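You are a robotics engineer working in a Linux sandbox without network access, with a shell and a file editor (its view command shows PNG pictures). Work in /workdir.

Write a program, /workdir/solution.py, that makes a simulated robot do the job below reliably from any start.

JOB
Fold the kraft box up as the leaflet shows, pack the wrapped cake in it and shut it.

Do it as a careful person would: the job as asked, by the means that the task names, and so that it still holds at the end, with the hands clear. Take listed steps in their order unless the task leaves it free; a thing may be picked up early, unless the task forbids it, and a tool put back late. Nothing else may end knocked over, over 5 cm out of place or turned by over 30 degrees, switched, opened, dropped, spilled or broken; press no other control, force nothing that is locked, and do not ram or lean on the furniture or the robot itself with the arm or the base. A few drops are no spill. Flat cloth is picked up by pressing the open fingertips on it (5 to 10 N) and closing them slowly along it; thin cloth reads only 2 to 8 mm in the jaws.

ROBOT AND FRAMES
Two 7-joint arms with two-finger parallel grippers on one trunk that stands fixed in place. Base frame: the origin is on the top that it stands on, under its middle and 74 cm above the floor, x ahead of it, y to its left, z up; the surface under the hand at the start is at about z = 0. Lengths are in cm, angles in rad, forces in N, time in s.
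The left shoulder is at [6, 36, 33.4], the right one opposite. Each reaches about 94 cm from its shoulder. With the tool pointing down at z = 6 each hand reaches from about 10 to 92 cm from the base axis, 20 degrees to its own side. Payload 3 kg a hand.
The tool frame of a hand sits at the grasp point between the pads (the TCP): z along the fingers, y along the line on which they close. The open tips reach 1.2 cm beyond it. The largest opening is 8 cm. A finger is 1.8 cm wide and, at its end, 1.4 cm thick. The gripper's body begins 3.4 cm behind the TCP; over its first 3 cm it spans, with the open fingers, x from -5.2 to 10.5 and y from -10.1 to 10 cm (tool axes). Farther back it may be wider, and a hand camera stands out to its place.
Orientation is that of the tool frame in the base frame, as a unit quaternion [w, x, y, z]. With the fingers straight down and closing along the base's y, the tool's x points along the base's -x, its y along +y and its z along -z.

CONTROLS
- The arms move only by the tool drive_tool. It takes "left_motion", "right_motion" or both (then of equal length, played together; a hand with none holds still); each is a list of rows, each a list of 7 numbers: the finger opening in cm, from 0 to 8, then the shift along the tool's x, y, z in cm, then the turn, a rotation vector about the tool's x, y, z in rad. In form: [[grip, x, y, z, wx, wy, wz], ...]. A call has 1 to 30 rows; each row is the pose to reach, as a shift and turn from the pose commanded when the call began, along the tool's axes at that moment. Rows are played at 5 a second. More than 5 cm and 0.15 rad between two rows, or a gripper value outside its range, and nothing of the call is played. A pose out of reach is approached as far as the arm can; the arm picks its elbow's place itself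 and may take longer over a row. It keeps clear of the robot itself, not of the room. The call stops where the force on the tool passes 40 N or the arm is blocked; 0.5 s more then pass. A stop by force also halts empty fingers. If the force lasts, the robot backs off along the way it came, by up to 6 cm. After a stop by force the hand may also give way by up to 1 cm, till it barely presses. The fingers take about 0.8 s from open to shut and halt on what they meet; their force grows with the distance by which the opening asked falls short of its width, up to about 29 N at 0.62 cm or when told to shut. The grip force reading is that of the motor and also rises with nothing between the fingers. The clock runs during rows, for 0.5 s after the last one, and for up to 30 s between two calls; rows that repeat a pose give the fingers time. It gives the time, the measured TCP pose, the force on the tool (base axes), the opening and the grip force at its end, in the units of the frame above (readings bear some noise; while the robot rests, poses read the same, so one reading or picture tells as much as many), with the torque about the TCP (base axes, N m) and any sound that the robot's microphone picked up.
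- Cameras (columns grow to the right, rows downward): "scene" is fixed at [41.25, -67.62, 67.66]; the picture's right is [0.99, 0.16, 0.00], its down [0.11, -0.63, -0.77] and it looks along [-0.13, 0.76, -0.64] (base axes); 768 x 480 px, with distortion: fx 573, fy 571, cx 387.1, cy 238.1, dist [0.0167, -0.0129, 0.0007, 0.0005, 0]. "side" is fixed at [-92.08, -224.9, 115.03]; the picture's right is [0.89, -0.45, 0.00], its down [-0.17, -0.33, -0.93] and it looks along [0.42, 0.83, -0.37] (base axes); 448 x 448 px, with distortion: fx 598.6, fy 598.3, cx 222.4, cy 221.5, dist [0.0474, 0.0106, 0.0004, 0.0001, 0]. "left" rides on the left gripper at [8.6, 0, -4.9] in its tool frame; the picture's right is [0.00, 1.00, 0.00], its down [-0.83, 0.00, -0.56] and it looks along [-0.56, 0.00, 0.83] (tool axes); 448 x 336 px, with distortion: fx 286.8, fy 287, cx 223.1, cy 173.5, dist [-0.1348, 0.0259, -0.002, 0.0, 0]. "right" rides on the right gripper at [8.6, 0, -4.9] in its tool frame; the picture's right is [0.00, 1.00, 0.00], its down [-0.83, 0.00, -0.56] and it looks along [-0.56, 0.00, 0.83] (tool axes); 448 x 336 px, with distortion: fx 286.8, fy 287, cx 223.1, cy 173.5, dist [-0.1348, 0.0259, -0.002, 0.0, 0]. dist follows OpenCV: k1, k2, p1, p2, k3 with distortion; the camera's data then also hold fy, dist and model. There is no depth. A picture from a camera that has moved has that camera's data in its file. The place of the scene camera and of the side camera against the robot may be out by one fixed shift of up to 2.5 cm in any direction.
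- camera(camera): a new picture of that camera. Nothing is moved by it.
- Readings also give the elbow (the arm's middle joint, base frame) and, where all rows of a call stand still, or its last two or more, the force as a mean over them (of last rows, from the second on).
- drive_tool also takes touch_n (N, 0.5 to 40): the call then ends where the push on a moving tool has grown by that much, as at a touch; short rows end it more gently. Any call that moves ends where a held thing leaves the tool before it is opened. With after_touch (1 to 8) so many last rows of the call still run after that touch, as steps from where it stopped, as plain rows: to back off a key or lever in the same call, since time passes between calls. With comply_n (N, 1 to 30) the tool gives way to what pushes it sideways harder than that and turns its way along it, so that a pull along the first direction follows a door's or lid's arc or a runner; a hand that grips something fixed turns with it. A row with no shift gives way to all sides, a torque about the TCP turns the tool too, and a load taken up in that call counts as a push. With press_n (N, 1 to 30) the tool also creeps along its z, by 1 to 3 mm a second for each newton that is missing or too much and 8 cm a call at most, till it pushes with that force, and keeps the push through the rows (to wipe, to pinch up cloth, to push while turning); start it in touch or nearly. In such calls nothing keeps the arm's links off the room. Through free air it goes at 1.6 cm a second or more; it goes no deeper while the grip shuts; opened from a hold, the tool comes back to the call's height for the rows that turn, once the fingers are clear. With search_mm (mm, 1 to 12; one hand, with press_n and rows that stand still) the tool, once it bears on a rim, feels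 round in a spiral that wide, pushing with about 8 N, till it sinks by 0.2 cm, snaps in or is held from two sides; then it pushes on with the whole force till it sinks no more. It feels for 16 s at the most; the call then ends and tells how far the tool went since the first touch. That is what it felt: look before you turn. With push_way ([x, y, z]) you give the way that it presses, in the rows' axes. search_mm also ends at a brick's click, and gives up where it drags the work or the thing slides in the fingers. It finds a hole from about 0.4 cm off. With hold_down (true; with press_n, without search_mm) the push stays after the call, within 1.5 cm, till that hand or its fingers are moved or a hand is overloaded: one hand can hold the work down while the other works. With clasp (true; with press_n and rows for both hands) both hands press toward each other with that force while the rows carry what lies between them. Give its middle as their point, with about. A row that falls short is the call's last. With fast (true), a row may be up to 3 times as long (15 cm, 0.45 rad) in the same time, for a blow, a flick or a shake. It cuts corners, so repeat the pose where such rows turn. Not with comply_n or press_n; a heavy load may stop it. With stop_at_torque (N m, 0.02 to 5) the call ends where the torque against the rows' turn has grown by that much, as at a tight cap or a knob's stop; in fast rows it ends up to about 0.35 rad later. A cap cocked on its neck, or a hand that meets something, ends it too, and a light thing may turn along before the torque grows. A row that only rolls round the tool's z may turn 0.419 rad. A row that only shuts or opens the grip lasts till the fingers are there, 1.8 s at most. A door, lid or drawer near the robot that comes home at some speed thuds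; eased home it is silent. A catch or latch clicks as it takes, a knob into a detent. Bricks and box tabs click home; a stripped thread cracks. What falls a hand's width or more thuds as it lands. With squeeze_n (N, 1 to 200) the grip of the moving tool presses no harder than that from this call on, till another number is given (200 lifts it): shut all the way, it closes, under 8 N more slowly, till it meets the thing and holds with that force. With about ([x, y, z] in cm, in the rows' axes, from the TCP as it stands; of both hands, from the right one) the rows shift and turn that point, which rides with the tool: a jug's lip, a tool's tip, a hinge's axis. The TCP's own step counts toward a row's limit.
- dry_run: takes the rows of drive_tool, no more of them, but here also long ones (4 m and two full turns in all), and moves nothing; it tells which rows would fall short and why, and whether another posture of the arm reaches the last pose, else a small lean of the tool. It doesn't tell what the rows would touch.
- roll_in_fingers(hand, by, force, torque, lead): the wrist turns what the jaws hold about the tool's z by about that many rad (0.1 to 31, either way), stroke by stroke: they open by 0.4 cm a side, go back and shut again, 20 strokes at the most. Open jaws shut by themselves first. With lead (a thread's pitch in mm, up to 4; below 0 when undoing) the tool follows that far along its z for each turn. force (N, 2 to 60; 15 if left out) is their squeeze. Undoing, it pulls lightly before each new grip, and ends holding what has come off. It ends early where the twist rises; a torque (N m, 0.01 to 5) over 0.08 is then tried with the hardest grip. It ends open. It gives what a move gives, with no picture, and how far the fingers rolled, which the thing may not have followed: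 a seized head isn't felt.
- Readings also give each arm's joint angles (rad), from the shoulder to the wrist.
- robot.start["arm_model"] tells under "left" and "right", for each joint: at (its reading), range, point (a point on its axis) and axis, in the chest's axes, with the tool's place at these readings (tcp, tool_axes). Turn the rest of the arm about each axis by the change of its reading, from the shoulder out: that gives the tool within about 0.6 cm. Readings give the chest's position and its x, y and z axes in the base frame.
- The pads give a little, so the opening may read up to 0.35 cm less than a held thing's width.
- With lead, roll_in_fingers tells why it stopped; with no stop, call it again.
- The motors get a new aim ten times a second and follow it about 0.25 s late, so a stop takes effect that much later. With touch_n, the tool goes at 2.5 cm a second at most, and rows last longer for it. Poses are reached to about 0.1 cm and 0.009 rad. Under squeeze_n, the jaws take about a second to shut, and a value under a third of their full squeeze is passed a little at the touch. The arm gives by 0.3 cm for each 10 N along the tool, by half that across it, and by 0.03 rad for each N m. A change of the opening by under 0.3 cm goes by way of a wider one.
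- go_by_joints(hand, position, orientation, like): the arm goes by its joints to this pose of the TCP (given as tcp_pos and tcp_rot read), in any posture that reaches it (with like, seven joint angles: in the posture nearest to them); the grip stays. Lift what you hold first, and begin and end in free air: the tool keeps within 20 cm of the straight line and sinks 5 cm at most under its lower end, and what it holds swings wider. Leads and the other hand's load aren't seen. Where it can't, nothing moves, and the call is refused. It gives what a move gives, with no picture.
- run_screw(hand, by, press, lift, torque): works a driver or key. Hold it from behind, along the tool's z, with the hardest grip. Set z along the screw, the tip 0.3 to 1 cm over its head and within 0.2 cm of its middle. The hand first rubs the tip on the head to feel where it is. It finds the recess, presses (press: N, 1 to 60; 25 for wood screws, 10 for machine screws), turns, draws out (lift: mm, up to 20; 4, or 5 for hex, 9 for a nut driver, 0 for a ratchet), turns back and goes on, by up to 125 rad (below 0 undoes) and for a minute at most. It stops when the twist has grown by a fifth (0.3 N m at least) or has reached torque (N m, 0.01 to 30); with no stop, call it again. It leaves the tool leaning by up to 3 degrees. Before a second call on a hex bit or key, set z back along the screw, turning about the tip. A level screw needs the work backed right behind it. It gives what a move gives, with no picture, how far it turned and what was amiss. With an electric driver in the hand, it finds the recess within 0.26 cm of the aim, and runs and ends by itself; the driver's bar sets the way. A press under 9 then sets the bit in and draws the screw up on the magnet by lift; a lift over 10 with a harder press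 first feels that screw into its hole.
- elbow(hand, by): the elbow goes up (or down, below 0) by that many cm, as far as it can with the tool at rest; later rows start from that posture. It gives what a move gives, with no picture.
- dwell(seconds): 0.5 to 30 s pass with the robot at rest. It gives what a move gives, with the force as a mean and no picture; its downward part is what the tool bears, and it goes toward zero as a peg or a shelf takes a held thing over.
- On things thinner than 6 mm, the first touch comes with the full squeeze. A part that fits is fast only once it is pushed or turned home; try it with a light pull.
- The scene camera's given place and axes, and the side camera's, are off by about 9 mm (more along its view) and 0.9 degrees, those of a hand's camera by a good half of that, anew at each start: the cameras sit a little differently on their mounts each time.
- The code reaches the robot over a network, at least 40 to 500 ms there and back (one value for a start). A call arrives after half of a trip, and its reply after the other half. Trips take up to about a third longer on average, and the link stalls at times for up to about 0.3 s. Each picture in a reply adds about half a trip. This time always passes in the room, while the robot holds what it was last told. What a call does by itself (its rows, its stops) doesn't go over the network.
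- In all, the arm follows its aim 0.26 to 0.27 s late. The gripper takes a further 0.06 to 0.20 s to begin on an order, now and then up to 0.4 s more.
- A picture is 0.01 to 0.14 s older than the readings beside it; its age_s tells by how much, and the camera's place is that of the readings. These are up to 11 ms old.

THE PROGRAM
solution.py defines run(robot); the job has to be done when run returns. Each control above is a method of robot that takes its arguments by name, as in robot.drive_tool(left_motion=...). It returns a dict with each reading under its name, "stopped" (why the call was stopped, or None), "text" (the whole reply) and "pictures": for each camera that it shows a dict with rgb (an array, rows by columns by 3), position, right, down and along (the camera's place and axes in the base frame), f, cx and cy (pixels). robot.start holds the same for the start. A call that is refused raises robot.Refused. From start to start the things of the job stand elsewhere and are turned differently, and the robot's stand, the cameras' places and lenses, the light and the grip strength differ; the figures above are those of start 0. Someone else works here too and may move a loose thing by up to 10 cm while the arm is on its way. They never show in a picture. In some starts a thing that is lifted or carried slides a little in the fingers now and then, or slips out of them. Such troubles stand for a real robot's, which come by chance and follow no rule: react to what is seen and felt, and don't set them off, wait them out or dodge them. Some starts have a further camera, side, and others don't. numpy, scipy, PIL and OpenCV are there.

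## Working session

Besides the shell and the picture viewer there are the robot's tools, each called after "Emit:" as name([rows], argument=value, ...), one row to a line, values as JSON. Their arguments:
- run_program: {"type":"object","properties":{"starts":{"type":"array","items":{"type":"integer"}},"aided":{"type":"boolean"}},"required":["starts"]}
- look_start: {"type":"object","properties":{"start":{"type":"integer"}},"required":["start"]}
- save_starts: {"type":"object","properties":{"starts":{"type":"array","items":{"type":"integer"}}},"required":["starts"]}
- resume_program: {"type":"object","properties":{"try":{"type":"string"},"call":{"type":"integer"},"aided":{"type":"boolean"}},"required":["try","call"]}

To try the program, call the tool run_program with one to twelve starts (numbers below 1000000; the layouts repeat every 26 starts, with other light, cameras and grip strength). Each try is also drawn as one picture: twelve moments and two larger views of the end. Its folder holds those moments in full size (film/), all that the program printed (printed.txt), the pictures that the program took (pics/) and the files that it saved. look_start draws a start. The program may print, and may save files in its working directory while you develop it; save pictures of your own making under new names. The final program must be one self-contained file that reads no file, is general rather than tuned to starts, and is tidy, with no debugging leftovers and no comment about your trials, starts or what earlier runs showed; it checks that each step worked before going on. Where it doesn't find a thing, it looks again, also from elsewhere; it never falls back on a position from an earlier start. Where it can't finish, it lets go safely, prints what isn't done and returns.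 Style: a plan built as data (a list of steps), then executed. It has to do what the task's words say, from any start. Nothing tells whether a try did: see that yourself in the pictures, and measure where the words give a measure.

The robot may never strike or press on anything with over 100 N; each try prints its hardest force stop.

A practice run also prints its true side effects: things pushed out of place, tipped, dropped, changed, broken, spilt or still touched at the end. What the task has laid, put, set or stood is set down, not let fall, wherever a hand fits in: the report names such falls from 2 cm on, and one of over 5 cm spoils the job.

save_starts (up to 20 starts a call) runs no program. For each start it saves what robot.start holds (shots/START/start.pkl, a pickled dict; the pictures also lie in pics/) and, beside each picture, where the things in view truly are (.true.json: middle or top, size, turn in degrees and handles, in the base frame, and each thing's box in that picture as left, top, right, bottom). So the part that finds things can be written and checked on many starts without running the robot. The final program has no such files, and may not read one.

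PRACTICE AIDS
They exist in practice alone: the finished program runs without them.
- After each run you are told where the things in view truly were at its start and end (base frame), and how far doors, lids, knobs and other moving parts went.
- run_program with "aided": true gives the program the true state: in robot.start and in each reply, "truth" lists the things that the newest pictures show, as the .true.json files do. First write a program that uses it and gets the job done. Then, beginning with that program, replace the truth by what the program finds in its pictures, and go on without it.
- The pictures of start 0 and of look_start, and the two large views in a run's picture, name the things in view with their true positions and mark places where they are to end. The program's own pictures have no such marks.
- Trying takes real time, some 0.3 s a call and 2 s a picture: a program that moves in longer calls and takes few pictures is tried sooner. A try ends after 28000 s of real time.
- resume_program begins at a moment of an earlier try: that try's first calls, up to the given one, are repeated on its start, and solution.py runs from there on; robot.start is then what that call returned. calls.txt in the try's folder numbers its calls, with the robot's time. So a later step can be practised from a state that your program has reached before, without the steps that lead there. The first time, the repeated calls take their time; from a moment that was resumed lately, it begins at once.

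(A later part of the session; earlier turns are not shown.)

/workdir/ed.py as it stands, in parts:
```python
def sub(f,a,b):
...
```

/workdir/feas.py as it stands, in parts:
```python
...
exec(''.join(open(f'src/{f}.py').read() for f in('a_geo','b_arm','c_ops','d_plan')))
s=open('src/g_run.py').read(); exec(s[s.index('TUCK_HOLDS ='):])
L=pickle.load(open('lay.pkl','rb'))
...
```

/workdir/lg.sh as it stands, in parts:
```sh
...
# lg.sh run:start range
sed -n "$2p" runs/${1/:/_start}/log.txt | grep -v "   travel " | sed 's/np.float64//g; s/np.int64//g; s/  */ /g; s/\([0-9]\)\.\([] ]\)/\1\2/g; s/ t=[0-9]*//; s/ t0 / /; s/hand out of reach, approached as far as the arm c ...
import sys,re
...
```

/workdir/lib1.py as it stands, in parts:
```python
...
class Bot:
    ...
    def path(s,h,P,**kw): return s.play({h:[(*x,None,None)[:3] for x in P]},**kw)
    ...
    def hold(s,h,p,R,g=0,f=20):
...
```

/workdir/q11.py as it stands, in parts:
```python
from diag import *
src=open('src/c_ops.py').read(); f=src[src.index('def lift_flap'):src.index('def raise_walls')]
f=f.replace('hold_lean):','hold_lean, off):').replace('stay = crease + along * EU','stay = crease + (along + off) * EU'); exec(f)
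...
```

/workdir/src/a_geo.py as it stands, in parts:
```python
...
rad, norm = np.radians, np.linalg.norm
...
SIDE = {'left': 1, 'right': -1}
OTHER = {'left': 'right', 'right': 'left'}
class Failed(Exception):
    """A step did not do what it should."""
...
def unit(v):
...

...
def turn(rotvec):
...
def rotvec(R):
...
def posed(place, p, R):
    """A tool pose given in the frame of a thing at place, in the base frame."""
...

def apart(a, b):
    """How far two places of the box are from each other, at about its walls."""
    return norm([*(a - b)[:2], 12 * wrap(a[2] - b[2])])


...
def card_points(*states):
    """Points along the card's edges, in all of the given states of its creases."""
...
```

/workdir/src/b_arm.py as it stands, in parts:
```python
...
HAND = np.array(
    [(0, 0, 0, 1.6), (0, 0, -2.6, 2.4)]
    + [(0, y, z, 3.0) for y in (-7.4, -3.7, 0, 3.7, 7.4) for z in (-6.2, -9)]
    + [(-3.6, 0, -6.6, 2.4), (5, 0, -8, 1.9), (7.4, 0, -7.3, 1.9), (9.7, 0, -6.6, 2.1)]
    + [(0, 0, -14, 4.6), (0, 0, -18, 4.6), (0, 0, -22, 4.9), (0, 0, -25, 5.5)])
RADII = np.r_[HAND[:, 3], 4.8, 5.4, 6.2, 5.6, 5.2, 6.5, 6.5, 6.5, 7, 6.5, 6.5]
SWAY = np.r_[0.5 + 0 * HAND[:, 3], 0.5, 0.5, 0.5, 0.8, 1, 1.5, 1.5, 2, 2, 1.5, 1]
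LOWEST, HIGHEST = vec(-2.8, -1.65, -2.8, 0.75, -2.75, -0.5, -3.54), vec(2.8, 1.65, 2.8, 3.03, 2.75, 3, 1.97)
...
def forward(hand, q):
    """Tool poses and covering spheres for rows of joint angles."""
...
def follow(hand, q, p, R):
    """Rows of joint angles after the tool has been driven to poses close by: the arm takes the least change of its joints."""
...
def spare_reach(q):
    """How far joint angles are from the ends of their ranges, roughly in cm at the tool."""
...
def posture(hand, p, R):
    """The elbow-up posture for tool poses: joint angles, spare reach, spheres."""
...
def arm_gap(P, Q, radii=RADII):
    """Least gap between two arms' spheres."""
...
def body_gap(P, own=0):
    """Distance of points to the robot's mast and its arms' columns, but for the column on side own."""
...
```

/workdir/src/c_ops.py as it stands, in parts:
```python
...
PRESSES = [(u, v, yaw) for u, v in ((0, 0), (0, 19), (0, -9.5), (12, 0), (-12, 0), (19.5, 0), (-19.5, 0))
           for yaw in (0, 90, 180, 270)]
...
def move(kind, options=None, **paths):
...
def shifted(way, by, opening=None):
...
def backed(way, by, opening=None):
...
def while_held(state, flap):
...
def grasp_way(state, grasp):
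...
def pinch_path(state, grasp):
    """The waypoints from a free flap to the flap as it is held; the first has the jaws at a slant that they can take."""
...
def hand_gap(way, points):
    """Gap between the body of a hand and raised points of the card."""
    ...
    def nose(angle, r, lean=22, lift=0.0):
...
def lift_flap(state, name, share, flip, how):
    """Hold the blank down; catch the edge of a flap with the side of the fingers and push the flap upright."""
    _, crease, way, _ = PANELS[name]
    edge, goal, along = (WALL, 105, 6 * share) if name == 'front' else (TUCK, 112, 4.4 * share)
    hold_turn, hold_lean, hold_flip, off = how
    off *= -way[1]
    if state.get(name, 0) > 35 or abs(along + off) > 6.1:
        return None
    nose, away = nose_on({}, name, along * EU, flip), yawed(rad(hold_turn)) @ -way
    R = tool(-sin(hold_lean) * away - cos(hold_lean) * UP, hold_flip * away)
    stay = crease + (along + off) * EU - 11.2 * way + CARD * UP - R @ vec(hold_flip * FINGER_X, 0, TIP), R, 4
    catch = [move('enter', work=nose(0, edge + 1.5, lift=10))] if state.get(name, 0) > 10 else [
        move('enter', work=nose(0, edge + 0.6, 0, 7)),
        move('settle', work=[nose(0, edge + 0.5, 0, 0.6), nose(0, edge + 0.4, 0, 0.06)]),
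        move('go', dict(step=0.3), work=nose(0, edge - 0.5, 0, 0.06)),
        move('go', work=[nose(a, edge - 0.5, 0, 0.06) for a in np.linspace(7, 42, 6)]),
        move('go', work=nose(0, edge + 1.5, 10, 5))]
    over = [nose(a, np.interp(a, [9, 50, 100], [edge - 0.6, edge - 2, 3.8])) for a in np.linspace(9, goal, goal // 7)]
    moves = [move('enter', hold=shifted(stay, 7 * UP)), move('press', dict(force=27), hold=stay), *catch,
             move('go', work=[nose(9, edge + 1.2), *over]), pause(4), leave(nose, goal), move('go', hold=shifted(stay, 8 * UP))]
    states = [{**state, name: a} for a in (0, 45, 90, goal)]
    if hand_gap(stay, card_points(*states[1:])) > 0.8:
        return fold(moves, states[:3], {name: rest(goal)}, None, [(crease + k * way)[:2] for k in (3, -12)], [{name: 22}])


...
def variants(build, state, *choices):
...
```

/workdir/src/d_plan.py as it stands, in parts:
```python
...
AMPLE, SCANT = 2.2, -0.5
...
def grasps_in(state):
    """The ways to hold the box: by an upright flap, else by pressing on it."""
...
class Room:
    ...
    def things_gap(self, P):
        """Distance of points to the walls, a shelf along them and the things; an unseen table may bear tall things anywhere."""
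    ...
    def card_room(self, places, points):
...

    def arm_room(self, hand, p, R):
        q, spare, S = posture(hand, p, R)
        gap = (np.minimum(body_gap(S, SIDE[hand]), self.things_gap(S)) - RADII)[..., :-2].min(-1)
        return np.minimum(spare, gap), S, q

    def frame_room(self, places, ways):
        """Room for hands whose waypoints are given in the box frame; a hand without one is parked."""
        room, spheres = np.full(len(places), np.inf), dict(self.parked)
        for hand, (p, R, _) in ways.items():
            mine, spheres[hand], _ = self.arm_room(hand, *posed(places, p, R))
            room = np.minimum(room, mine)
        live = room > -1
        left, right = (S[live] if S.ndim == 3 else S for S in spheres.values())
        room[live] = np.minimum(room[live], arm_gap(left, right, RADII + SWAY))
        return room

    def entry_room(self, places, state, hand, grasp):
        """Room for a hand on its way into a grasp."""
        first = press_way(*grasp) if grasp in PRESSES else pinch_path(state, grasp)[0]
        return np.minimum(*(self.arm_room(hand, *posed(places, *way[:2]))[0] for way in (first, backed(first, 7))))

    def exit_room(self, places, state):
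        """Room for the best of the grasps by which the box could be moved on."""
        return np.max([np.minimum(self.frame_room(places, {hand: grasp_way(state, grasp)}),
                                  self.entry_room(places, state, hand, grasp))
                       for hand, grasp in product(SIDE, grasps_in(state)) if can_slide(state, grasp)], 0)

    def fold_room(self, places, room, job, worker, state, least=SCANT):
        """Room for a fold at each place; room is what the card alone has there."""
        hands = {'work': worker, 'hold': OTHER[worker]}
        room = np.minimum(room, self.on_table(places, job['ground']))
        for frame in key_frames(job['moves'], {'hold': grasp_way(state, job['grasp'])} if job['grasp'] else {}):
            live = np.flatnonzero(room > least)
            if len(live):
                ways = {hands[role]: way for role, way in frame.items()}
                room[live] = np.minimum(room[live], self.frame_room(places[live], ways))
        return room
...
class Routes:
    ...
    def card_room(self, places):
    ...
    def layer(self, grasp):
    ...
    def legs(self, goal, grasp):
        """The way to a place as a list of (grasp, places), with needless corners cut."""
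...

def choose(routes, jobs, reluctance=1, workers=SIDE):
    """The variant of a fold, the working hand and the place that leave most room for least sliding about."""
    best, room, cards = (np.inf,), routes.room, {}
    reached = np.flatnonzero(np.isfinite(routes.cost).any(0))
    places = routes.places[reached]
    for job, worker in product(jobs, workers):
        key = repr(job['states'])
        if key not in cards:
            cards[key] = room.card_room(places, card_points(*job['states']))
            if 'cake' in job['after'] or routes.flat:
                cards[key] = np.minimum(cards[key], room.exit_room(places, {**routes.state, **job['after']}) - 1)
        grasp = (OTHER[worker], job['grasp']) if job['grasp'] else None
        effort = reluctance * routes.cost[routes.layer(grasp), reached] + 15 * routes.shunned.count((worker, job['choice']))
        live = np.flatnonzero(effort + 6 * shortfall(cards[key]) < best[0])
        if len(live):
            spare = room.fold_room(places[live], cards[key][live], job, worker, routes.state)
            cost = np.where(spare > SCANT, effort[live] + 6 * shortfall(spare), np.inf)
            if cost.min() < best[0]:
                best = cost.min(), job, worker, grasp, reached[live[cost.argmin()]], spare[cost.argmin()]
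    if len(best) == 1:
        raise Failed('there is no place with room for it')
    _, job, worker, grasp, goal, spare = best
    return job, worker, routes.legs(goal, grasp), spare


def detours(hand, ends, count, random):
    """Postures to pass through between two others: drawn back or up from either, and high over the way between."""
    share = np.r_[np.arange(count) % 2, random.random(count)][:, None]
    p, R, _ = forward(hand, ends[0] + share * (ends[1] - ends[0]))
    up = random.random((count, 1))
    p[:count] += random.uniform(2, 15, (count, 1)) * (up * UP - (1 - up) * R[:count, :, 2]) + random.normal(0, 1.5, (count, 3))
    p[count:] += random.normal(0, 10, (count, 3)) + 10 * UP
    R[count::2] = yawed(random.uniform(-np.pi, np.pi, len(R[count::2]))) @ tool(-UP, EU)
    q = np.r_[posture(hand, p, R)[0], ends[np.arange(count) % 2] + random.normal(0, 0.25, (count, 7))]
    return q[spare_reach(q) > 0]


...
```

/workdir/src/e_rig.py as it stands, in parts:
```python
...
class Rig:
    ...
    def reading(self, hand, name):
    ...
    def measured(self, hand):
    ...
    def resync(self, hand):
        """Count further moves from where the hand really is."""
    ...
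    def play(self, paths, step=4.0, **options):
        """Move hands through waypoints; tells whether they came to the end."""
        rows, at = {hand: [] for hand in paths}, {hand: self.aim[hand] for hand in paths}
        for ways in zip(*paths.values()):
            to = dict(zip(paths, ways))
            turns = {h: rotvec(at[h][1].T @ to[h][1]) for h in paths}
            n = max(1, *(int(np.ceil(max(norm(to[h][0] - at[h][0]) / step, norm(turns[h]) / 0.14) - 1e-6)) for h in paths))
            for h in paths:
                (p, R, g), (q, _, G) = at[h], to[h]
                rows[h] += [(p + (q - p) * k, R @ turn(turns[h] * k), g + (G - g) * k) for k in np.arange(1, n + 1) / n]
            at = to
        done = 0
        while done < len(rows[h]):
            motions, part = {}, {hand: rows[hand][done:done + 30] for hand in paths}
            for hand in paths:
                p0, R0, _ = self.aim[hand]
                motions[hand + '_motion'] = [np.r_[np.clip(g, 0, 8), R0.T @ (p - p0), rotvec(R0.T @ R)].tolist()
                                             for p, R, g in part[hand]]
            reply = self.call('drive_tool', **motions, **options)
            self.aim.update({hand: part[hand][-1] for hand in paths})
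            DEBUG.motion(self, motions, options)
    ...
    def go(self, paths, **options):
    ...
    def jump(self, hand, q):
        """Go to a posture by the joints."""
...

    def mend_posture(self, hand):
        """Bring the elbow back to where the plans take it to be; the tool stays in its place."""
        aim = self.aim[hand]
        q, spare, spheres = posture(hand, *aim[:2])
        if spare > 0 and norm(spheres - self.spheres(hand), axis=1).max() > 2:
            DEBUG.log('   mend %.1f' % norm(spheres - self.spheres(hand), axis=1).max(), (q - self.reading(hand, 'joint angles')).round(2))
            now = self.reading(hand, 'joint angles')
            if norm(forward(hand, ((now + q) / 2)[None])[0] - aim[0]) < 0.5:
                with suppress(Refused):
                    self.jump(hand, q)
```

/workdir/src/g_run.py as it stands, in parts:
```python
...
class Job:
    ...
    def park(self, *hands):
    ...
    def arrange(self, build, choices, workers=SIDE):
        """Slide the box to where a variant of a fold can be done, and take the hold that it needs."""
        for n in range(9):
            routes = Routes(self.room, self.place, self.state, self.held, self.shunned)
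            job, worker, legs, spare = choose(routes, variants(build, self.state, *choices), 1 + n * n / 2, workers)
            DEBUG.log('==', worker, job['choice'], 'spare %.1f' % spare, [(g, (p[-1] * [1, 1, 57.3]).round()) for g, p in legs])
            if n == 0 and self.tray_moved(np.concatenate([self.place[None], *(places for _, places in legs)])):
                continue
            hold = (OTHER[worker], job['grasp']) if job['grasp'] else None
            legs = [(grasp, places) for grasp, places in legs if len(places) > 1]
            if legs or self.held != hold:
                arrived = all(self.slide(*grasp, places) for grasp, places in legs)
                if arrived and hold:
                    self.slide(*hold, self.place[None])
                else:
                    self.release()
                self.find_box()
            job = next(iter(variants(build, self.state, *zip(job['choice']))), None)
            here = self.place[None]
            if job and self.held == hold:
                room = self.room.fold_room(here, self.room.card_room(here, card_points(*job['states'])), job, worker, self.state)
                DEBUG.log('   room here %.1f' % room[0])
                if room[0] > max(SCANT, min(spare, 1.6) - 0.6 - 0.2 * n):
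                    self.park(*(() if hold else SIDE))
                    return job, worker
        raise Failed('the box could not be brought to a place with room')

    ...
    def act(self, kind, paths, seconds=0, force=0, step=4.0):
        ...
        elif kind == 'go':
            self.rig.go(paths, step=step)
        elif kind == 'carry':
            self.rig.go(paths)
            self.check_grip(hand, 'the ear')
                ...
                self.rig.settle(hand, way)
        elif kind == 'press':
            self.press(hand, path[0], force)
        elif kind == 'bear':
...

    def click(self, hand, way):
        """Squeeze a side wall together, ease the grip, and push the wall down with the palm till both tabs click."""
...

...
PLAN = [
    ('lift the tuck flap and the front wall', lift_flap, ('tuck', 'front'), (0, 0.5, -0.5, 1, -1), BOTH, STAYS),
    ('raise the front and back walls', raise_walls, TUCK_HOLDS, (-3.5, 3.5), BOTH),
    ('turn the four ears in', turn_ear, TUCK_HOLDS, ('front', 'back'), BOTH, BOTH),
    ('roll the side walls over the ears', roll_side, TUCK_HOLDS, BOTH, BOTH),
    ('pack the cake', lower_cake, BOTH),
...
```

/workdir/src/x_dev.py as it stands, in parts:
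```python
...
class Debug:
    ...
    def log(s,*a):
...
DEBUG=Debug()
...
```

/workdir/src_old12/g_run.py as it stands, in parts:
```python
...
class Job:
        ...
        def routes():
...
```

```bash
cd /workdir && cat > /tmp/e2.py <<'EOF'
from ed import *
sub('src/a_geo.py','''def apart(a, b):''','''def strides(a, b, step, angle=0.14):
    """The number of steps that the way from one waypoint (position, axes, opening) to another takes."""
    return max(1, int(np.ceil(max(norm(b[0] - a[0]) / step, norm(rotvec(a[1].T @ b[1])) / angle) - 1e-6)))


def between(a, b, count):
    """Waypoints in even steps from one waypoint to another."""
    spin, shares = rotvec(a[1].T @ b[1]), np.arange(1, count + 1) / count
    return [(a[0] + k * (b[0] - a[0]), a[1] @ turn(k * spin), a[2] + k * (b[2] - a[2])) for k in shares]


def apart(a, b):''')
between('src/e_rig.py',"            to = dict(zip(paths, ways))","        done = 0",'''            count = max(strides(at[hand], way, step) for hand, way in zip(paths, ways))
            for hand, way in zip(paths, ways):
                rows[hand] += between(at[hand], way, count)
                at[hand] = way
''')
sub('src/e_rig.py',"while done < len(rows[h]):","while done < len(rows[hand]):")
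between('src/e_rig.py',"    def mend_posture(",None,'''    def mend_posture(self, hand):
        """Bring the elbow back to where the plans take it to be, in steps that leave the tool in its place."""
        p, R, _ = self.aim[hand]
        (goal, spare, spheres), q = posture(hand, p, R), self.reading(hand, 'joint angles')
        bow = norm(forward(hand, np.array([q + goal]) / 2)[0] - p)
        if spare > 0 and bow < 5 and norm(spheres - self.spheres(hand), axis=1).max() > 2:
            DEBUG.log('   mend %.1f bow %.1f' % (norm(spheres - self.spheres(hand), axis=1).max(), bow), (goal - q).round(2))
            with suppress(Refused):
                for stop in follow(hand, np.linspace(q, goal, 2 + int(np.sqrt(bow / 0.35)))[1:], p, R):
                    self.jump(hand, stop)
''')
between('src/d_plan.py',"    def arm_room(","    def frame_room(",'''    def clearance(self, hand, S):
        """Distance of an arm's spheres to the robot's body and the things."""
        return (np.minimum(body_gap(S, SIDE[hand]), self.things_gap(S)) - RADII)[..., :-2].min(-1)

    def arm_room(self, hand, p, R):
        q, spare, S = posture(hand, p, R)
        return np.minimum(spare, self.clearance(hand, S)), S, q

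''')
sub('src/d_plan.py','''        return room


def shortfall''','''        return room

    def rehearse(self, places, job, worker, state):
        """Room for a fold at each place, in the postures that the arms come into as they follow their tools."""
        hands, room = {'work': worker, 'hold': OTHER[worker]}, np.full(len(places), np.inf)
        at, q, spheres = {}, {}, dict(self.parked)
        first = [move('enter', hold=grasp_way(state, job['grasp']))] if job['grasp'] else []
        for kind, paths, _ in first + job['moves']:
            for ways in zip(*paths.values()):
                for hand, way in zip(map(hands.get, paths), ways):
                    if kind in ('enter', 'travel'):
                        q[hand] = posture(hand, *posed(places, *way[:2]))[0]
                    else:
                        for p, R, _ in between(at[hand], way, strides(at[hand], way, 4, 0.2)):
                            q[hand] = follow(hand, q[hand], *posed(places, p, R))
                    at[hand], spheres[hand] = way, forward(hand, q[hand])[2]
                    room = np.minimum.reduce([room, spare_reach(q[hand]), self.clearance(hand, spheres[hand])])
                room = np.minimum(room, arm_gap(*spheres.values(), RADII + SWAY))
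        return room


def shortfall''')
between('src/d_plan.py',"def choose(","def detours(",'''def choose(routes, jobs, reluctance=1, workers=SIDE):
    """The variant of a fold, the working hand and the place that leave most room for least sliding about."""
    def price(live, spare):
        return np.where(spare > SCANT, effort[live] + 6 * shortfall(spare), np.inf)

    best, room, cards = (np.inf,), routes.room, {}
    reached = np.flatnonzero(np.isfinite(routes.cost).any(0))
    places = routes.places[reached]
    for job, worker in product(jobs, workers):
        key = repr(job['states'])
        if key not in cards:
            cards[key] = room.card_room(places, card_points(*job['states']))
            if 'cake' in job['after'] or routes.flat:
                cards[key] = np.minimum(cards[key], room.exit_room(places, {**routes.state, **job['after']}) - 1)
        grasp = (OTHER[worker], job['grasp']) if job['grasp'] else None
        effort = reluctance * routes.cost[routes.layer(grasp), reached] + 15 * routes.shunned.count((worker, job['choice']))
        live = np.flatnonzero(price(..., cards[key]) < best[0])
        if not len(live):
            continue
        spare = room.fold_room(places[live], cards[key][live], job, worker, routes.state)
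        cost = price(live, spare)
        few = np.argsort(cost)[:min(80, (cost < best[0]).sum())]
        if len(few):
            live, spare = live[few], np.minimum(spare[few], room.rehearse(places[live[few]], job, worker, routes.state))
            cost = price(live, spare)
            if cost.min() < best[0]:
                best = cost.min(), job, worker, grasp, reached[live[cost.argmin()]], spare[cost.argmin()]
    if len(best) == 1:
        raise Failed('there is no place with room for it')
    _, job, worker, grasp, goal, spare = best
    return job, worker, routes.legs(goal, grasp), spare


''')
sub('src/b_arm.py',"SWAY = np.r_[0.5 + 0 * HAND[:, 3], 0.5, 0.5, 0.5, 0.8, 1, 1.5, 1.5, 2, 2, 1.5, 1]","SWAY = np.r_[0.5 + 0 * HAND[:, 3], 0.5, 0.5, 0.5, 0.6, 0.7, 1, 1, 1.2, 1.2, 1, 0.7]")
# catch
between('src/c_ops.py',"        move('enter', work=nose(0, edge + 0.6, 0, 7)),","        move('go', work=nose(0, edge + 1.5, 10, 5))]",'''        move('enter', work=nose(0, edge + 0.9, 0, 7)),
        move('settle', work=[nose(0, edge + 0.9, 0, 0.6), nose(0, edge + 0.8, 0, 0.05)]),
        move('catch', dict(force=12.5), work=nose(0, edge - 0.65, 0, 0.05)),
        move('go', work=[nose(a, edge - 0.65, 0, 0.05) for a in np.linspace(7, 42, 6)]),
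''')
sub('src/g_run.py',"""        elif kind == 'press':
""","""        elif kind == 'catch':
            self.catch(hand, path[0], force)
        elif kind == 'press':
""")
sub('src/g_run.py',"""    def click(self, hand, way):""",'''    def catch(self, hand, way, force):
        """Feel along the table for the card's edge and push on it; the waypoint is where that should end."""
        ahead, push = unit((way[0] - self.rig.aim[hand][0]) * [1, 1, 0]), 0
        while push < force - 1.5:
            if push < 2.5:
                self.rig.resync(hand)
                goal = shifted(way, ((self.rig.aim[hand][0] - way[0]) @ ahead + 0.3) * ahead)
            else:
                goal = shifted(goal, (force - push) / 20 * ahead)
            if (goal[0] - way[0]) @ ahead > 0.8 or self.rig.reading(hand, 'contact_force')[2] > 6:
                raise Failed("the card's edge was not felt")
            self.rig.go({hand: [goal] * 4})
            push = -self.rig.reading(hand, 'contact_force') @ ahead
            DEBUG.log('     catch %.2f z %.2f push %.1f fz %.1f' % ((self.rig.measured(hand)[0] - way[0]) @ ahead, self.rig.measured(hand)[0][2], push, self.rig.reading(hand, 'contact_force')[2]))
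        self.place = self.place + goal[0] - way[0]

    def click(self, hand, way):''')
sub('src/g_run.py',"""                room = self.room.fold_room(here, self.room.card_room(here, card_points(*job['states'])), job, worker, self.state)
""","""                room = self.room.fold_room(here, self.room.card_room(here, card_points(*job['states'])), job, worker, self.state)
                room = np.minimum(room, self.room.rehearse(here, job, worker, self.state))
""")
sub('src/g_run.py',"""                    self.park(*(() if hold else SIDE))
                    return job, worker""","""                    if hold:
                        self.rig.mend_posture(hold[0])
                    else:
                        self.park(*SIDE)
                    return job, worker""")
EOF
PYTHONPATH=. python3 /tmp/e2.py
cat > q22.py <<'EOF'
from vb import *
import itertools
st={}
def show(st,tag):
    out=[]
    for g in grasps_in(st):
        if g in PRESSES: continue
        first=pinch_path(st,g)[0]; P=card_points(st); H=card_points({**st,**while_held(st,g[0])})
        out.append('%s%d%+d:%.1f/%.1f/%.1f'%(g[0][0],g[1],g[3],hand_gap(backed(first,7),P),hand_gap(first,P),hand_gap(grasp_way(st,g),H)))
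    print(tag,*out)
for _,b,*ch in PLAN:
    while (v:=variants(b,st,*ch)):
        j=v[0]
        if b in (roll_side,raise_walls,shut_lid,fold_wing):
            for m in j['mishaps']: show({**st,**m},'     m '+str(list(m.values())))
        st={**st,**j['after']}; show(st,b.__name__+str(j['choice']))
EOF
python3 q22.py
```

```text
lift_flap('tuck', 0, 1, (-55, 25, -1, 0)) t0+1:8.3/1.3/1.3 t0-1:8.3/1.3/1.3 t1+1:8.3/1.6/1.6 t-1+1:8.3/1.3/1.3 t1-1:8.3/1.6/1.6 t-1-1:8.3/1.3/1.3
lift_flap('front', 0, 1, (-55, 25, -1, 0)) f0+1:8.2/1.3/1.3 f0-1:8.2/1.3/1.3 f1+1:7.5/1.0/1.0 f-1+1:7.5/1.0/1.0 t0+1:8.3/1.3/1.3 t0-1:8.3/1.3/1.3 t1+1:8.3/1.6/1.6 t-1+1:8.3/1.3/1.3 t1-1:8.3/1.6/1.6 t-1-1:8.3/1.3/1.3
     m [95, -35, -35] f0+1:8.2/1.3/1.3 f0-1:8.2/1.3/1.3 f1+1:7.6/1.0/1.0 f-1+1:7.6/1.0/1.0 t0+1:8.3/1.3/1.3 t0-1:8.3/1.3/1.3 t1+1:8.3/1.6/1.6 t-1+1:8.3/1.3/1.3 t1-1:8.3/1.6/1.6 t-1-1:8.3/1.3/1.3
     m [95, -35, -35, 25, -40, 63] f0+1:8.2/1.3/1.3 f0-1:8.2/1.3/1.3 f1+1:7.6/1.0/1.0 f-1+1:7.6/1.0/1.0 t0+1:8.3/1.4/1.3 t0-1:8.3/1.4/1.3 t1+1:8.3/1.3/1.6 t-1+1:8.3/1.3/1.3 t1-1:8.3/1.3/1.6 t-1-1:8.3/1.3/1.3
     m [95, -35, -35, 66, -77, 60] f0+1:8.2/1.3/1.3 f0-1:8.2/1.3/1.3 f1+1:7.6/1.0/1.0 f-1+1:7.6/1.0/1.0 t0+1:8.3/1.4/1.3 t0-1:8.3/1.4/1.3 t1+1:8.3/1.3/1.6 t-1+1:8.3/1.3/1.3 t1-1:8.3/1.3/1.6 t-1-1:8.3/1.3/1.3
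raise_walls((0, 0, 1), -3.5, 1) f0+1:8.2/1.3/1.3 f0-1:8.2/1.3/1.3 f1+1:7.6/1.0/1.0 f-1+1:7.6/1.0/1.0 t0+1:8.3/1.4/1.3 t0-1:8.3/1.4/1.3 t1+1:8.3/1.3/1.6 t-1+1:8.3/1.3/1.3 t1-1:8.3/1.3/1.6 t-1-1:8.3/1.3/1.3
turn_ear((0, 0, 1), 'front', 1, 1) f0+1:8.2/1.3/1.3 f0-1:8.2/1.3/1.3 f1+1:7.7/1.0/1.0 f-1+1:7.6/1.0/1.0 t0+1:8.3/1.4/1.3 t0-1:8.3/1.4/1.3 t1+1:8.3/1.3/1.6 t-1+1:8.3/1.3/1.3 t1-1:8.3/1.3/1.6 t-1-1:8.3/1.3/1.3
turn_ear((0, 0, 1), 'front', -1, 1) f0+1:8.2/1.3/1.3 f0-1:8.2/1.3/1.3 f1+1:7.7/1.0/1.0 f-1+1:7.7/1.0/1.0 t0+1:8.3/1.4/1.3 t0-1:8.3/1.4/1.3 t1+1:8.3/1.3/1.6 t-1+1:8.3/1.3/1.3 t1-1:8.3/1.3/1.6 t-1-1:8.3/1.3/1.3
turn_ear((0, 0, 1), 'back', 1, 1) f0+1:8.2/1.3/1.3 f0-1:8.2/1.3/1.3 f1+1:6.8/0.5/1.0 f-1+1:7.7/1.0/1.0 t0+1:8.3/1.4/1.3 t0-1:8.3/1.4/1.3 t1+1:8.3/1.3/1.6 t-1+1:8.3/1.3/1.3 t1-1:8.3/1.3/1.6 t-1-1:8.3/1.3/1.3
turn_ear((0, 0, 1), 'back', -1, 1) f0+1:8.2/1.3/1.3 f0-1:8.2/1.3/1.3 f1+1:6.8/0.5/1.0 f-1+1:6.8/0.5/1.0 t0+1:8.3/1.4/1.3 t0-1:8.3/1.4/1.3 t1+1:8.3/1.3/1.6 t-1+1:8.3/1.3/1.3 t1-1:8.3/1.3/1.6 t-1-1:8.3/1.3/1.3
     m [20, 8, 3] f0+1:8.2/1.3/1.3 f0-1:8.2/1.3/1.3 f1+1:4.4/0.5/0.8 f-1+1:6.8/0.5/1.0 t0+1:8.3/1.4/1.3 t0-1:8.3/1.4/1.3 t1+1:8.3/1.3/1.6 t-1+1:8.3/1.3/1.3 t1-1:8.3/1.3/1.6 t-1-1:8.3/1.3/1.3
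     m [48, 22, 5] f0+1:6.3/1.3/1.3 f0-1:8.2/1.3/1.3 f1+1:2.2/-0.9/-0.9 f-1+1:6.8/0.5/1.0 t0+1:8.3/1.4/1.3 t0-1:8.3/1.4/1.3 t1+1:8.3/1.3/1.6 t-1+1:8.3/1.3/1.3 t1-1:8.3/1.3/1.6 t-1-1:8.3/1.3/1.3
     m [58, 25, 40] f0+1:4.3/-0.8/-0.8 f0-1:5.7/1.3/1.3 f1+1:2.4/-1.6/-1.7 f-1+1:6.8/0.5/1.0 t0+1:8.3/1.4/1.3 t0-1:8.3/1.4/1.3 t1+1:8.3/1.3/1.6 t-1+1:8.3/1.3/1.3 t1-1:8.3/1.3/1.6 t-1-1:8.3/1.3/1.3
     m [79, 65, 110] f0+1:8.2/1.3/1.3 f0-1:8.2/1.3/1.3 f1+1:6.8/0.5/1.0 f-1+1:6.8/0.5/1.0 t0+1:8.3/1.4/1.3 t0-1:8.3/1.4/1.3 t1+1:8.3/1.3/1.6 t-1+1:8.3/1.3/1.3 t1-1:8.3/1.3/1.6 t-1-1:8.3/1.3/1.3
roll_side((0, 0, 1), 1, 1) f0+1:8.2/1.3/1.3 f0-1:8.2/1.3/1.3 f1+1:7.7/1.0/1.0 f-1+1:7.7/1.0/1.0 t0+1:8.3/1.3/1.3 t0-1:8.3/1.3/1.3 t1+1:8.3/1.3/1.6 t-1+1:8.3/1.3/1.3 t1-1:8.3/1.3/1.6 t-1-1:8.3/1.3/1.3
     m [20, 8, 3] f0+1:8.2/1.3/1.3 f0-1:8.2/1.3/1.3 f1+1:7.7/1.0/1.0 f-1+1:4.6/0.9/0.8 t0+1:8.3/1.3/1.3 t0-1:8.3/1.3/1.3 t1+1:8.3/1.3/1.6 t-1+1:8.3/1.3/1.3 t1-1:8.3/1.3/1.6 t-1-1:8.3/1.3/1.3
     m [48, 22, 5] f0+1:8.2/1.3/1.3 f0-1:6.5/1.3/1.3 f1+1:7.7/1.0/1.0 f-1+1:2.6/-0.3/-0.9 t0+1:8.3/1.3/1.3 t0-1:8.3/1.3/1.3 t1+1:8.3/1.3/1.6 t-1+1:8.3/1.3/1.3 t1-1:8.3/1.3/1.6 t-1-1:8.3/1.3/1.3
     m [58, 25, 40] f0+1:5.9/1.3/1.3 f0-1:4.6/-0.2/-0.8 f1+1:7.7/1.0/1.0 f-1+1:3.2/-2.0/-1.7 t0+1:8.3/1.3/1.3 t0-1:8.3/1.3/1.3 t1+1:8.3/1.3/1.6 t-1+1:8.3/1.3/1.3 t1-1:8.3/1.3/1.6 t-1-1:8.3/1.3/1.3
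     m [79, 65, 110] f0+1:8.2/1.3/1.3 f0-1:8.2/1.3/1.3 f1+1:7.7/1.0/1.0 f-1+1:7.5/1.0/1.0 t0+1:8.3/1.3/1.3 t0-1:8.3/1.3/1.3 t1+1:8.3/1.3/1.6 t-1+1:8.3/1.3/1.3 t1-1:8.3/1.3/1.6 t-1-1:8.3/1.3/1.3
roll_side((0, 0, 1), -1, 1) f0+1:8.2/1.3/1.3 f0-1:8.2/1.3/1.3 f1+1:7.7/1.0/1.0 f-1+1:7.7/1.0/1.0 t0+1:8.3/1.3/1.3 t0-1:8.3/1.3/1.3 t1+1:8.3/1.3/1.6 t-1+1:8.3/1.3/1.3 t1-1:8.3/1.3/1.6 t-1-1:8.3/1.3/1.3
lower_cake(1,) f0+1:8.2/1.3/1.3 f0-1:8.2/1.3/1.3 f1+1:7.7/1.0/1.0 f-1+1:7.7/1.0/1.0 t0+1:8.3/1.3/1.3 t0-1:8.3/1.3/1.3 t1+1:8.3/1.3/1.6 t-1+1:8.3/1.3/1.3 t1-1:8.3/1.3/1.6 t-1-1:8.3/1.3/1.3
     m [45] f0+1:8.2/1.3/1.3 f0-1:8.2/1.3/1.3 f1+1:7.7/1.0/1.0 f-1+1:7.7/1.0/1.0 t0+1:8.3/1.3/1.3 t0-1:8.3/1.3/1.3 t1+1:8.3/1.3/1.6 t-1+1:8.3/1.3/1.3 t1-1:8.3/1.3/1.6 t-1-1:8.3/1.3/1.3
fold_wing((0, 0, 1), 1, -1) f0+1:8.2/1.3/1.3 f0-1:8.2/1.3/1.3 f1+1:7.7/1.0/1.0 f-1+1:7.7/1.0/1.0 t0+1:8.3/1.3/1.3 t0-1:8.3/1.3/1.3 t1+1:8.3/1.3/1.6 t-1+1:8.3/1.3/1.3 t1-1:8.3/1.3/1.6 t-1-1:8.3/1.3/1.3
     m [45] f0+1:8.2/1.3/1.3 f0-1:8.2/1.3/1.3 f1+1:7.7/1.0/1.0 f-1+1:7.7/1.0/1.0 t0+1:8.3/1.3/1.3 t0-1:8.3/1.3/1.3 t1+1:8.3/1.3/1.6 t-1+1:8.3/1.3/1.3 t1-1:8.3/1.3/1.6 t-1-1:8.3/1.3/1.3
fold_wing((0, 0, 1), -1, -1) f0+1:8.2/1.3/1.3 f0-1:8.2/1.3/1.3 f1+1:7.7/1.0/1.0 f-1+1:7.7/1.0/1.0 t0+1:8.3/1.3/1.3 t0-1:8.3/1.3/1.3 t1+1:8.3/1.3/1.6 t-1+1:8.3/1.3/1.3 t1-1:8.3/1.3/1.6 t-1-1:8.3/1.3/1.3
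     m [-40] f0+1:7.3/1.3/1.3 f0-1:7.3/1.3/1.3 f1+1:5.1/1.0/1.0 f-1+1:5.1/1.0/1.0 t0+1:8.3/1.3/1.3 t0-1:8.3/1.3/1.3 t1+1:8.3/1.6/1.6 t-1+1:8.3/1.3/1.3 t1-1:8.3/1.6/1.6 t-1-1:8.3/1.3/1.3
     m [0] f0+1:0.3/1.3/1.3 f0-1:0.3/1.3/1.3 f1+1:2.0/-1.3/-1.8 f-1+1:2.0/-1.3/-1.8 t0+1:8.8/2.0/1.3 t0-1:8.8/2.0/1.3 t1+1:8.6/1.7/1.6 t-1+1:8.6/1.7/1.3 t1-1:8.6/1.7/1.6 t-1-1:8.6/1.7/1.3
     m [35] f0+1:-1.3/-2.0/-2.7 f0-1:-1.3/-2.0/-2.7 f1+1:1.4/-1.7/-1.4 f-1+1:1.5/-1.7/-1.4 t0+1:9.9/3.1/1.3 t0-1:9.9/3.1/1.3 t1+1:9.1/2.4/1.6 t-1+1:9.3/2.6/1.3 t1-1:9.1/2.4/1.6 t-1-1:9.3/2.6/1.3
     m [65] f0+1:2.4/-1.8/-1.4 f0-1:2.4/-1.8/-1.4 f1+1:3.2/-1.7/-1.8 f-1+1:3.2/-1.7/-1.8 t0+1:9.0/2.1/1.3 t0-1:9.0/2.1/1.3 t1+1:7.9/1.5/1.6 t-1+1:7.9/1.5/1.3 t1-1:7.9/1.5/1.6 t-1-1:7.9/1.5/1.3
shut_lid(1,) f0+1:8.2/1.3/1.2 f0-1:8.2/1.3/1.2 f1+1:7.7/1.0/1.0 f-1+1:7.7/1.0/1.0 t0+1:5.5/-1.2/1.3 t0-1:5.5/-1.2/1.3 t1+1:4.0/-1.9/1.6 t-1+1:4.0/-1.9/1.3 t1-1:4.0/-1.9/1.6 t-1-1:4.0/-1.9/1.3
```

```bash
cd /workdir && sed -n 318,376p runs/066_start57/log.txt | sed 's/  */ /g; s/|.*t=/t=/; s/np.float64//g' | cut -c1-190; sed -n 436,460p runs/066_start57/calls.txt | tr '\n' ';'; grep -n -i "cake" runs/066_start53/log.txt | sed 's/  */ /g; s/|.*t=/t=/; s/np.float64//g'| cut -c1-150 | tail -22
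```

```text
421 click r [ 8.4 -0. 4.1] F [-1. 0. -1.] g=0.68 t=898 q3 -0.04 0.02 gap 8.5 real 8.5 dev 1.9 1.2
422 go r [ 8.5 -0.1 13.4] F [-0. 0. 0.] g=3.01 t=899 q3 -0.04 0.16 gap 8.0 real 7.5 dev 1.9 1.2
423 go l [ 0. 20.7 12.2] F [ 1. -0. 0.] g=0.18 t=900 q3 -0.08 0.16 gap 9.0 real 8.3 dev 2.6 1.2
 travel right 0 [[11.6, 18.8, 5.5, 12.2, 7.3], [16.0, 11.6, 16.5, 24.2, 7.8]]
 fits find *6.88/0.84 5.27/0.59 4.97/0.59 5.19/0.59 5.95/0.58 6.42/0.62 sd 0.20 err [ 0.17 -0.1 0.67] rw+9 lw+8
CK 426 lower_cake {'front': 86, 'tuck': 56, ('front ear', 1): 90, ('front ear', -1): 90, 'back': 85, 'lid': -85, ('back ear', 1): 90, ('back ear', -1): 90, ('outer', -1): 90, ('top', -1): 90
== left (1,) spare 2.2 [(('left', ('tuck', 0, 0, -1)), array([ 22., -6., 327.]))]
 travel right 0 [[15.1, 11.3, 16.5, 24.2, 7.8], [16.8, 7.3, 38.5, 34.7, 36.4]]
 mend 2.4 [ 0.79 -0.04 -0.8 0.01 -0.11 -0.05 0.08]
429 slid l [ 0. 20.6 12.2] F [1. 1. 1.] g=0.18 t=915 q3 -0.74 -0.01 gap 39.8 real 39.7 dev 0.6 0.1
 travel left 0 [[14.9, 23.3, 3.6, 14.9, 42.7], [12.5, 17.1, 16.4, 24.1, 23.2]]
 fits find 8.36/0.78 *8.36/0.77 sd 0.18 err [-0.01 0.12 -0.12] lw+8 rw+8
 room here 2.2
 travel left 0 [[12.4, 17.1, 15.3, 24.1, 23.2], [16.8, 7.3, 34.0, 34.7, 40.9]]
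 travel left 0 [[16.7, 7.3, 34.0, 34.7, 40.9], [14.5, 15.1, 41.3, 20.1, 42.8]]
 tray 0.75 [15.8 58.6 63.2]
 cake 0.86 [-0.02 -0.21 0.23]
shift cake left (0, -1, 36, 0) [-8.32432119 64.994685 78.23640719]
 travel left 0 [[14.5, 15.1, 41.3, 20.1, 43.0], [7.6, 4.1, 39.8, 8.8, 54.7]]
 cake 0.72 [-0.05 -0.06 0.23]
441 cake l [-40.2 51. 4.5] F [-0. -0. -0.] g=5.61 t=938 q3 -0.26 -0.01 gap 58.7 real 58.8 dev 0.4 0.2
 travel left 1 [[6.1, -0.9, 36.7, 0.3, 56.2], [13.4, 3.9, 49.8, 0.5, 56.3]]
 ?? arms 58.1 30/28 | l body 13.4 #10 at [-13. 58. 9.] q [-2.43 0.3 0.23 2.61 0.48 0.78 0.3 ] | r body 16.9 #28 at [-12. -28. 60.] q [-0.43 -0.89 -0. 2.75 0. 1.28 -0.43]
 travel left 0 [[16.2, 4.3, 53.6, 8.6, 56.2], [11.2, 5.5, 47.1, 9.9, 54.0]]
 cake 0.75 [ 0.02 -0.08 0.22]
452 cake l [-63.7 42.6 4.1] F [ 0. -0. -0.] g=5.62 t=956 q3 -0.01 -0.01 gap 58.2 real 58.4 dev 0.7 0.2
 travel left 2 [[8.5, 4.2, 45.6, 2.4, 56.1], [8.5, 22.6, 2.8, 9.0, 22.1]]
 !! stopped (left hand): the held thing left the tool; the commanded pose is now the measured one
FAILED an arm was stopped on its way
 travel right 0 [[16.9, 7.2, 38.4, 34.7, 55.4], [20.4, 20.2, 13.7, 21.5, 37.5]]
 fits find 2.15/0.75 *2.16/0.76 sd 0.20 err [0.09 0.1 0.39] rw+8
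CK 458 lower_cake {'front': 84, 'tuck': 57, ('front ear', 1): 90, ('front ear', -1): 90, 'back': 85, 'lid': -86, ('back ear', 1): 90, ('back ear', -1): 90, ('outer', -1): 90, ('top', -1): 90
 travel right 0 [[20.4, 20.2, 13.7, 21.4, 37.4], [13.9, 17.8, 9.7, 17.4, 39.3]]
 tray 0.46 [10. 59.2 9.3]
 cake 0.19 [ 9.81 -76.72 -25.93]
 travel right 0 [[14.0, 17.9, 9.8, 17.4, 39.4], [2.6, 24.3, 12.4, 22.7, 13.1]]
 tray 0.70 [15.4 59.5 61.2]
 cake 0.23 [-21.94 -44.19 -71.62]
 travel left 0 [[15.3, 10.3, 44.4, 12.8, 13.0], [14.5, 15.5, 41.5, 20.1, 8.9]]
 tray 0.80 [15.8 58.3 63.4]
 cake 0.28 [ 3.12 -2.52 -78.38]
 travel right 0 [[2.6, 24.4, 12.5, 22.8, 9.1], [19.2, 13.0, 20.9, 28.7, 29.2]]
 tray 0.47 [24.4 42.2 35.3]
 cake 0.41 [ 7.9 -75.15 -36.79]
 travel right 0 [[19.1, 13.0, 20.9, 28.6, 29.3], [4.0, 24.2, 13.4, 24.1, 9.8]]
 tray 0.76 [15.3 59.1 65.2]
 cake 0.23 [-22.12 -44.24 -70.74]
 travel left 0 [[14.4, 15.1, 41.4, 20.1, 9.8], [15.9, 12.5, 43.3, 29.9, 6.6]]
 tray 0.80 [15.6 59.1 63.9]
 cake 0.67 [-0.62 -0.18 2.33]
== right (1,) spare 2.2 []
 room here 2.2
 travel left 0 [[16.0, 11.8, 43.3, 30.0, 7.1], [16.8, 7.3, 33.9, 34.7, 12.4]]
 travel right 0 [[4.0, 24.4, 13.2, 23.9, 12.3], [16.8, 7.3, 38.4, 34.7, 40.9]]
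 travel left 0 [[16.8, 7.3, 33.9, 34.7, 40.8], [20.9, 15.5, 51.6, 20.1, 53.0]]
 tray 0.74 [16.3 58.4 65.6]
 cake 0.83 [-0.49 -0.13 0.57]
FAILED there is no free place to take a new grip on the cake
 travel right 0 [[16.7, 7.2, 38.4, 34.7, 52.9], [19.6, 11.4, 23.4, 31.1, 34.9]]
436 930.0 s go_by_joints;437 930.3 s camera;438 933.5 s go_by_joints;439 933.8 s camera;440 935.5 s drive_tool;441 937.8 s drive_tool;442 939.2 s drive_tool;443 942.1 s go_by_joints;444 943.7 s go_by_joints;445 945.1 s drive_tool;446 948.0 s drive_tool;447 949.1 s drive_tool;448 950.2 s drive_tool;449 952.2 s go_by_joints;450 952.5 s camera;451 954.2 s drive_tool;452 956.5 s drive_tool;453 957.9 s drive_tool;454 959.4 s go_by_joints;455 962.1 s go_by_joints;456 963.9 s dwell;457 967.2 s go_by_joints;458 967.4 s camera;459 969.6 s go_by_joints;460 969.8 s camera;26:room [ -85. -108.] [72. 71.] [-5. 72.] {'leaflet': [58.2, -8.8, -77.5], 'tray': [15.4, -58.3, 88.6], 'cake': [15.4, -58.3, 88.6], 0: [18.5, -90.5, 
31: cake 0.88 [-0.01 0.06 -0.32]
62: cake 0.88 [-0.02 0.07 -0.41]
100: cake 0.89 [-0.06 0.06 -0.24]
266: cake 0.91 [-0.04 -0.19 -0.38]
348:CK 435 lower_cake {'tuck': 56, 'front': 86, ('front ear', 1): 90, ('front ear', -1): 90, 'back': 85, 'lid': -85, ('back ear', 1): 90, ('back ear',
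359: cake 0.86 [-0.05 0.09 -0.33]
360:shift cake right (0, 1, 27, 0) [ 39.24905585 -30.2119502 88.67892682]
362: cake 0.69 [ 0.01 0.11 -0.45]
363:449 cake r [ 33.4 -42.5 4.5] F [-2. 0. -0.] g=5.62 t=884 q3 0.00 0.28 gap 57.9 real 58.2 dev 0.1 4.2
368: cake 0.75 [0.11 0.05 0.14]
369:464 cake l [29.4 -5.9 4.2] F [-0. 0. -0.] g=5.58 t=910 q3 0.06 -0.00 gap 9.6 real 9.7 dev 0.9 0.1
379: cake 0.68 [ 0.03 0.35 -2.15]
380:CK 476 fold_wing {'tuck': 58, 'front': 84, ('front ear', 1): 90, ('front ear', -1): 90, 'back': 88, 'lid': -89, ('back ear', 1): 90, ('back ear', 
408:CK 519 fold_wing {'tuck': 59, 'front': 88, ('front ear', 1): 90, ('front ear', -1): 90, 'back': 86, 'lid': -89, ('back ear', 1): 90, ('back ear', 
439:CK 571 shut_lid {'tuck': 56, 'front': 90, ('front ear', 1): 90, ('front ear', -1): 90, 'back': 86, 'lid': -88, ('back ear', 1): 90, ('back ear', -
```

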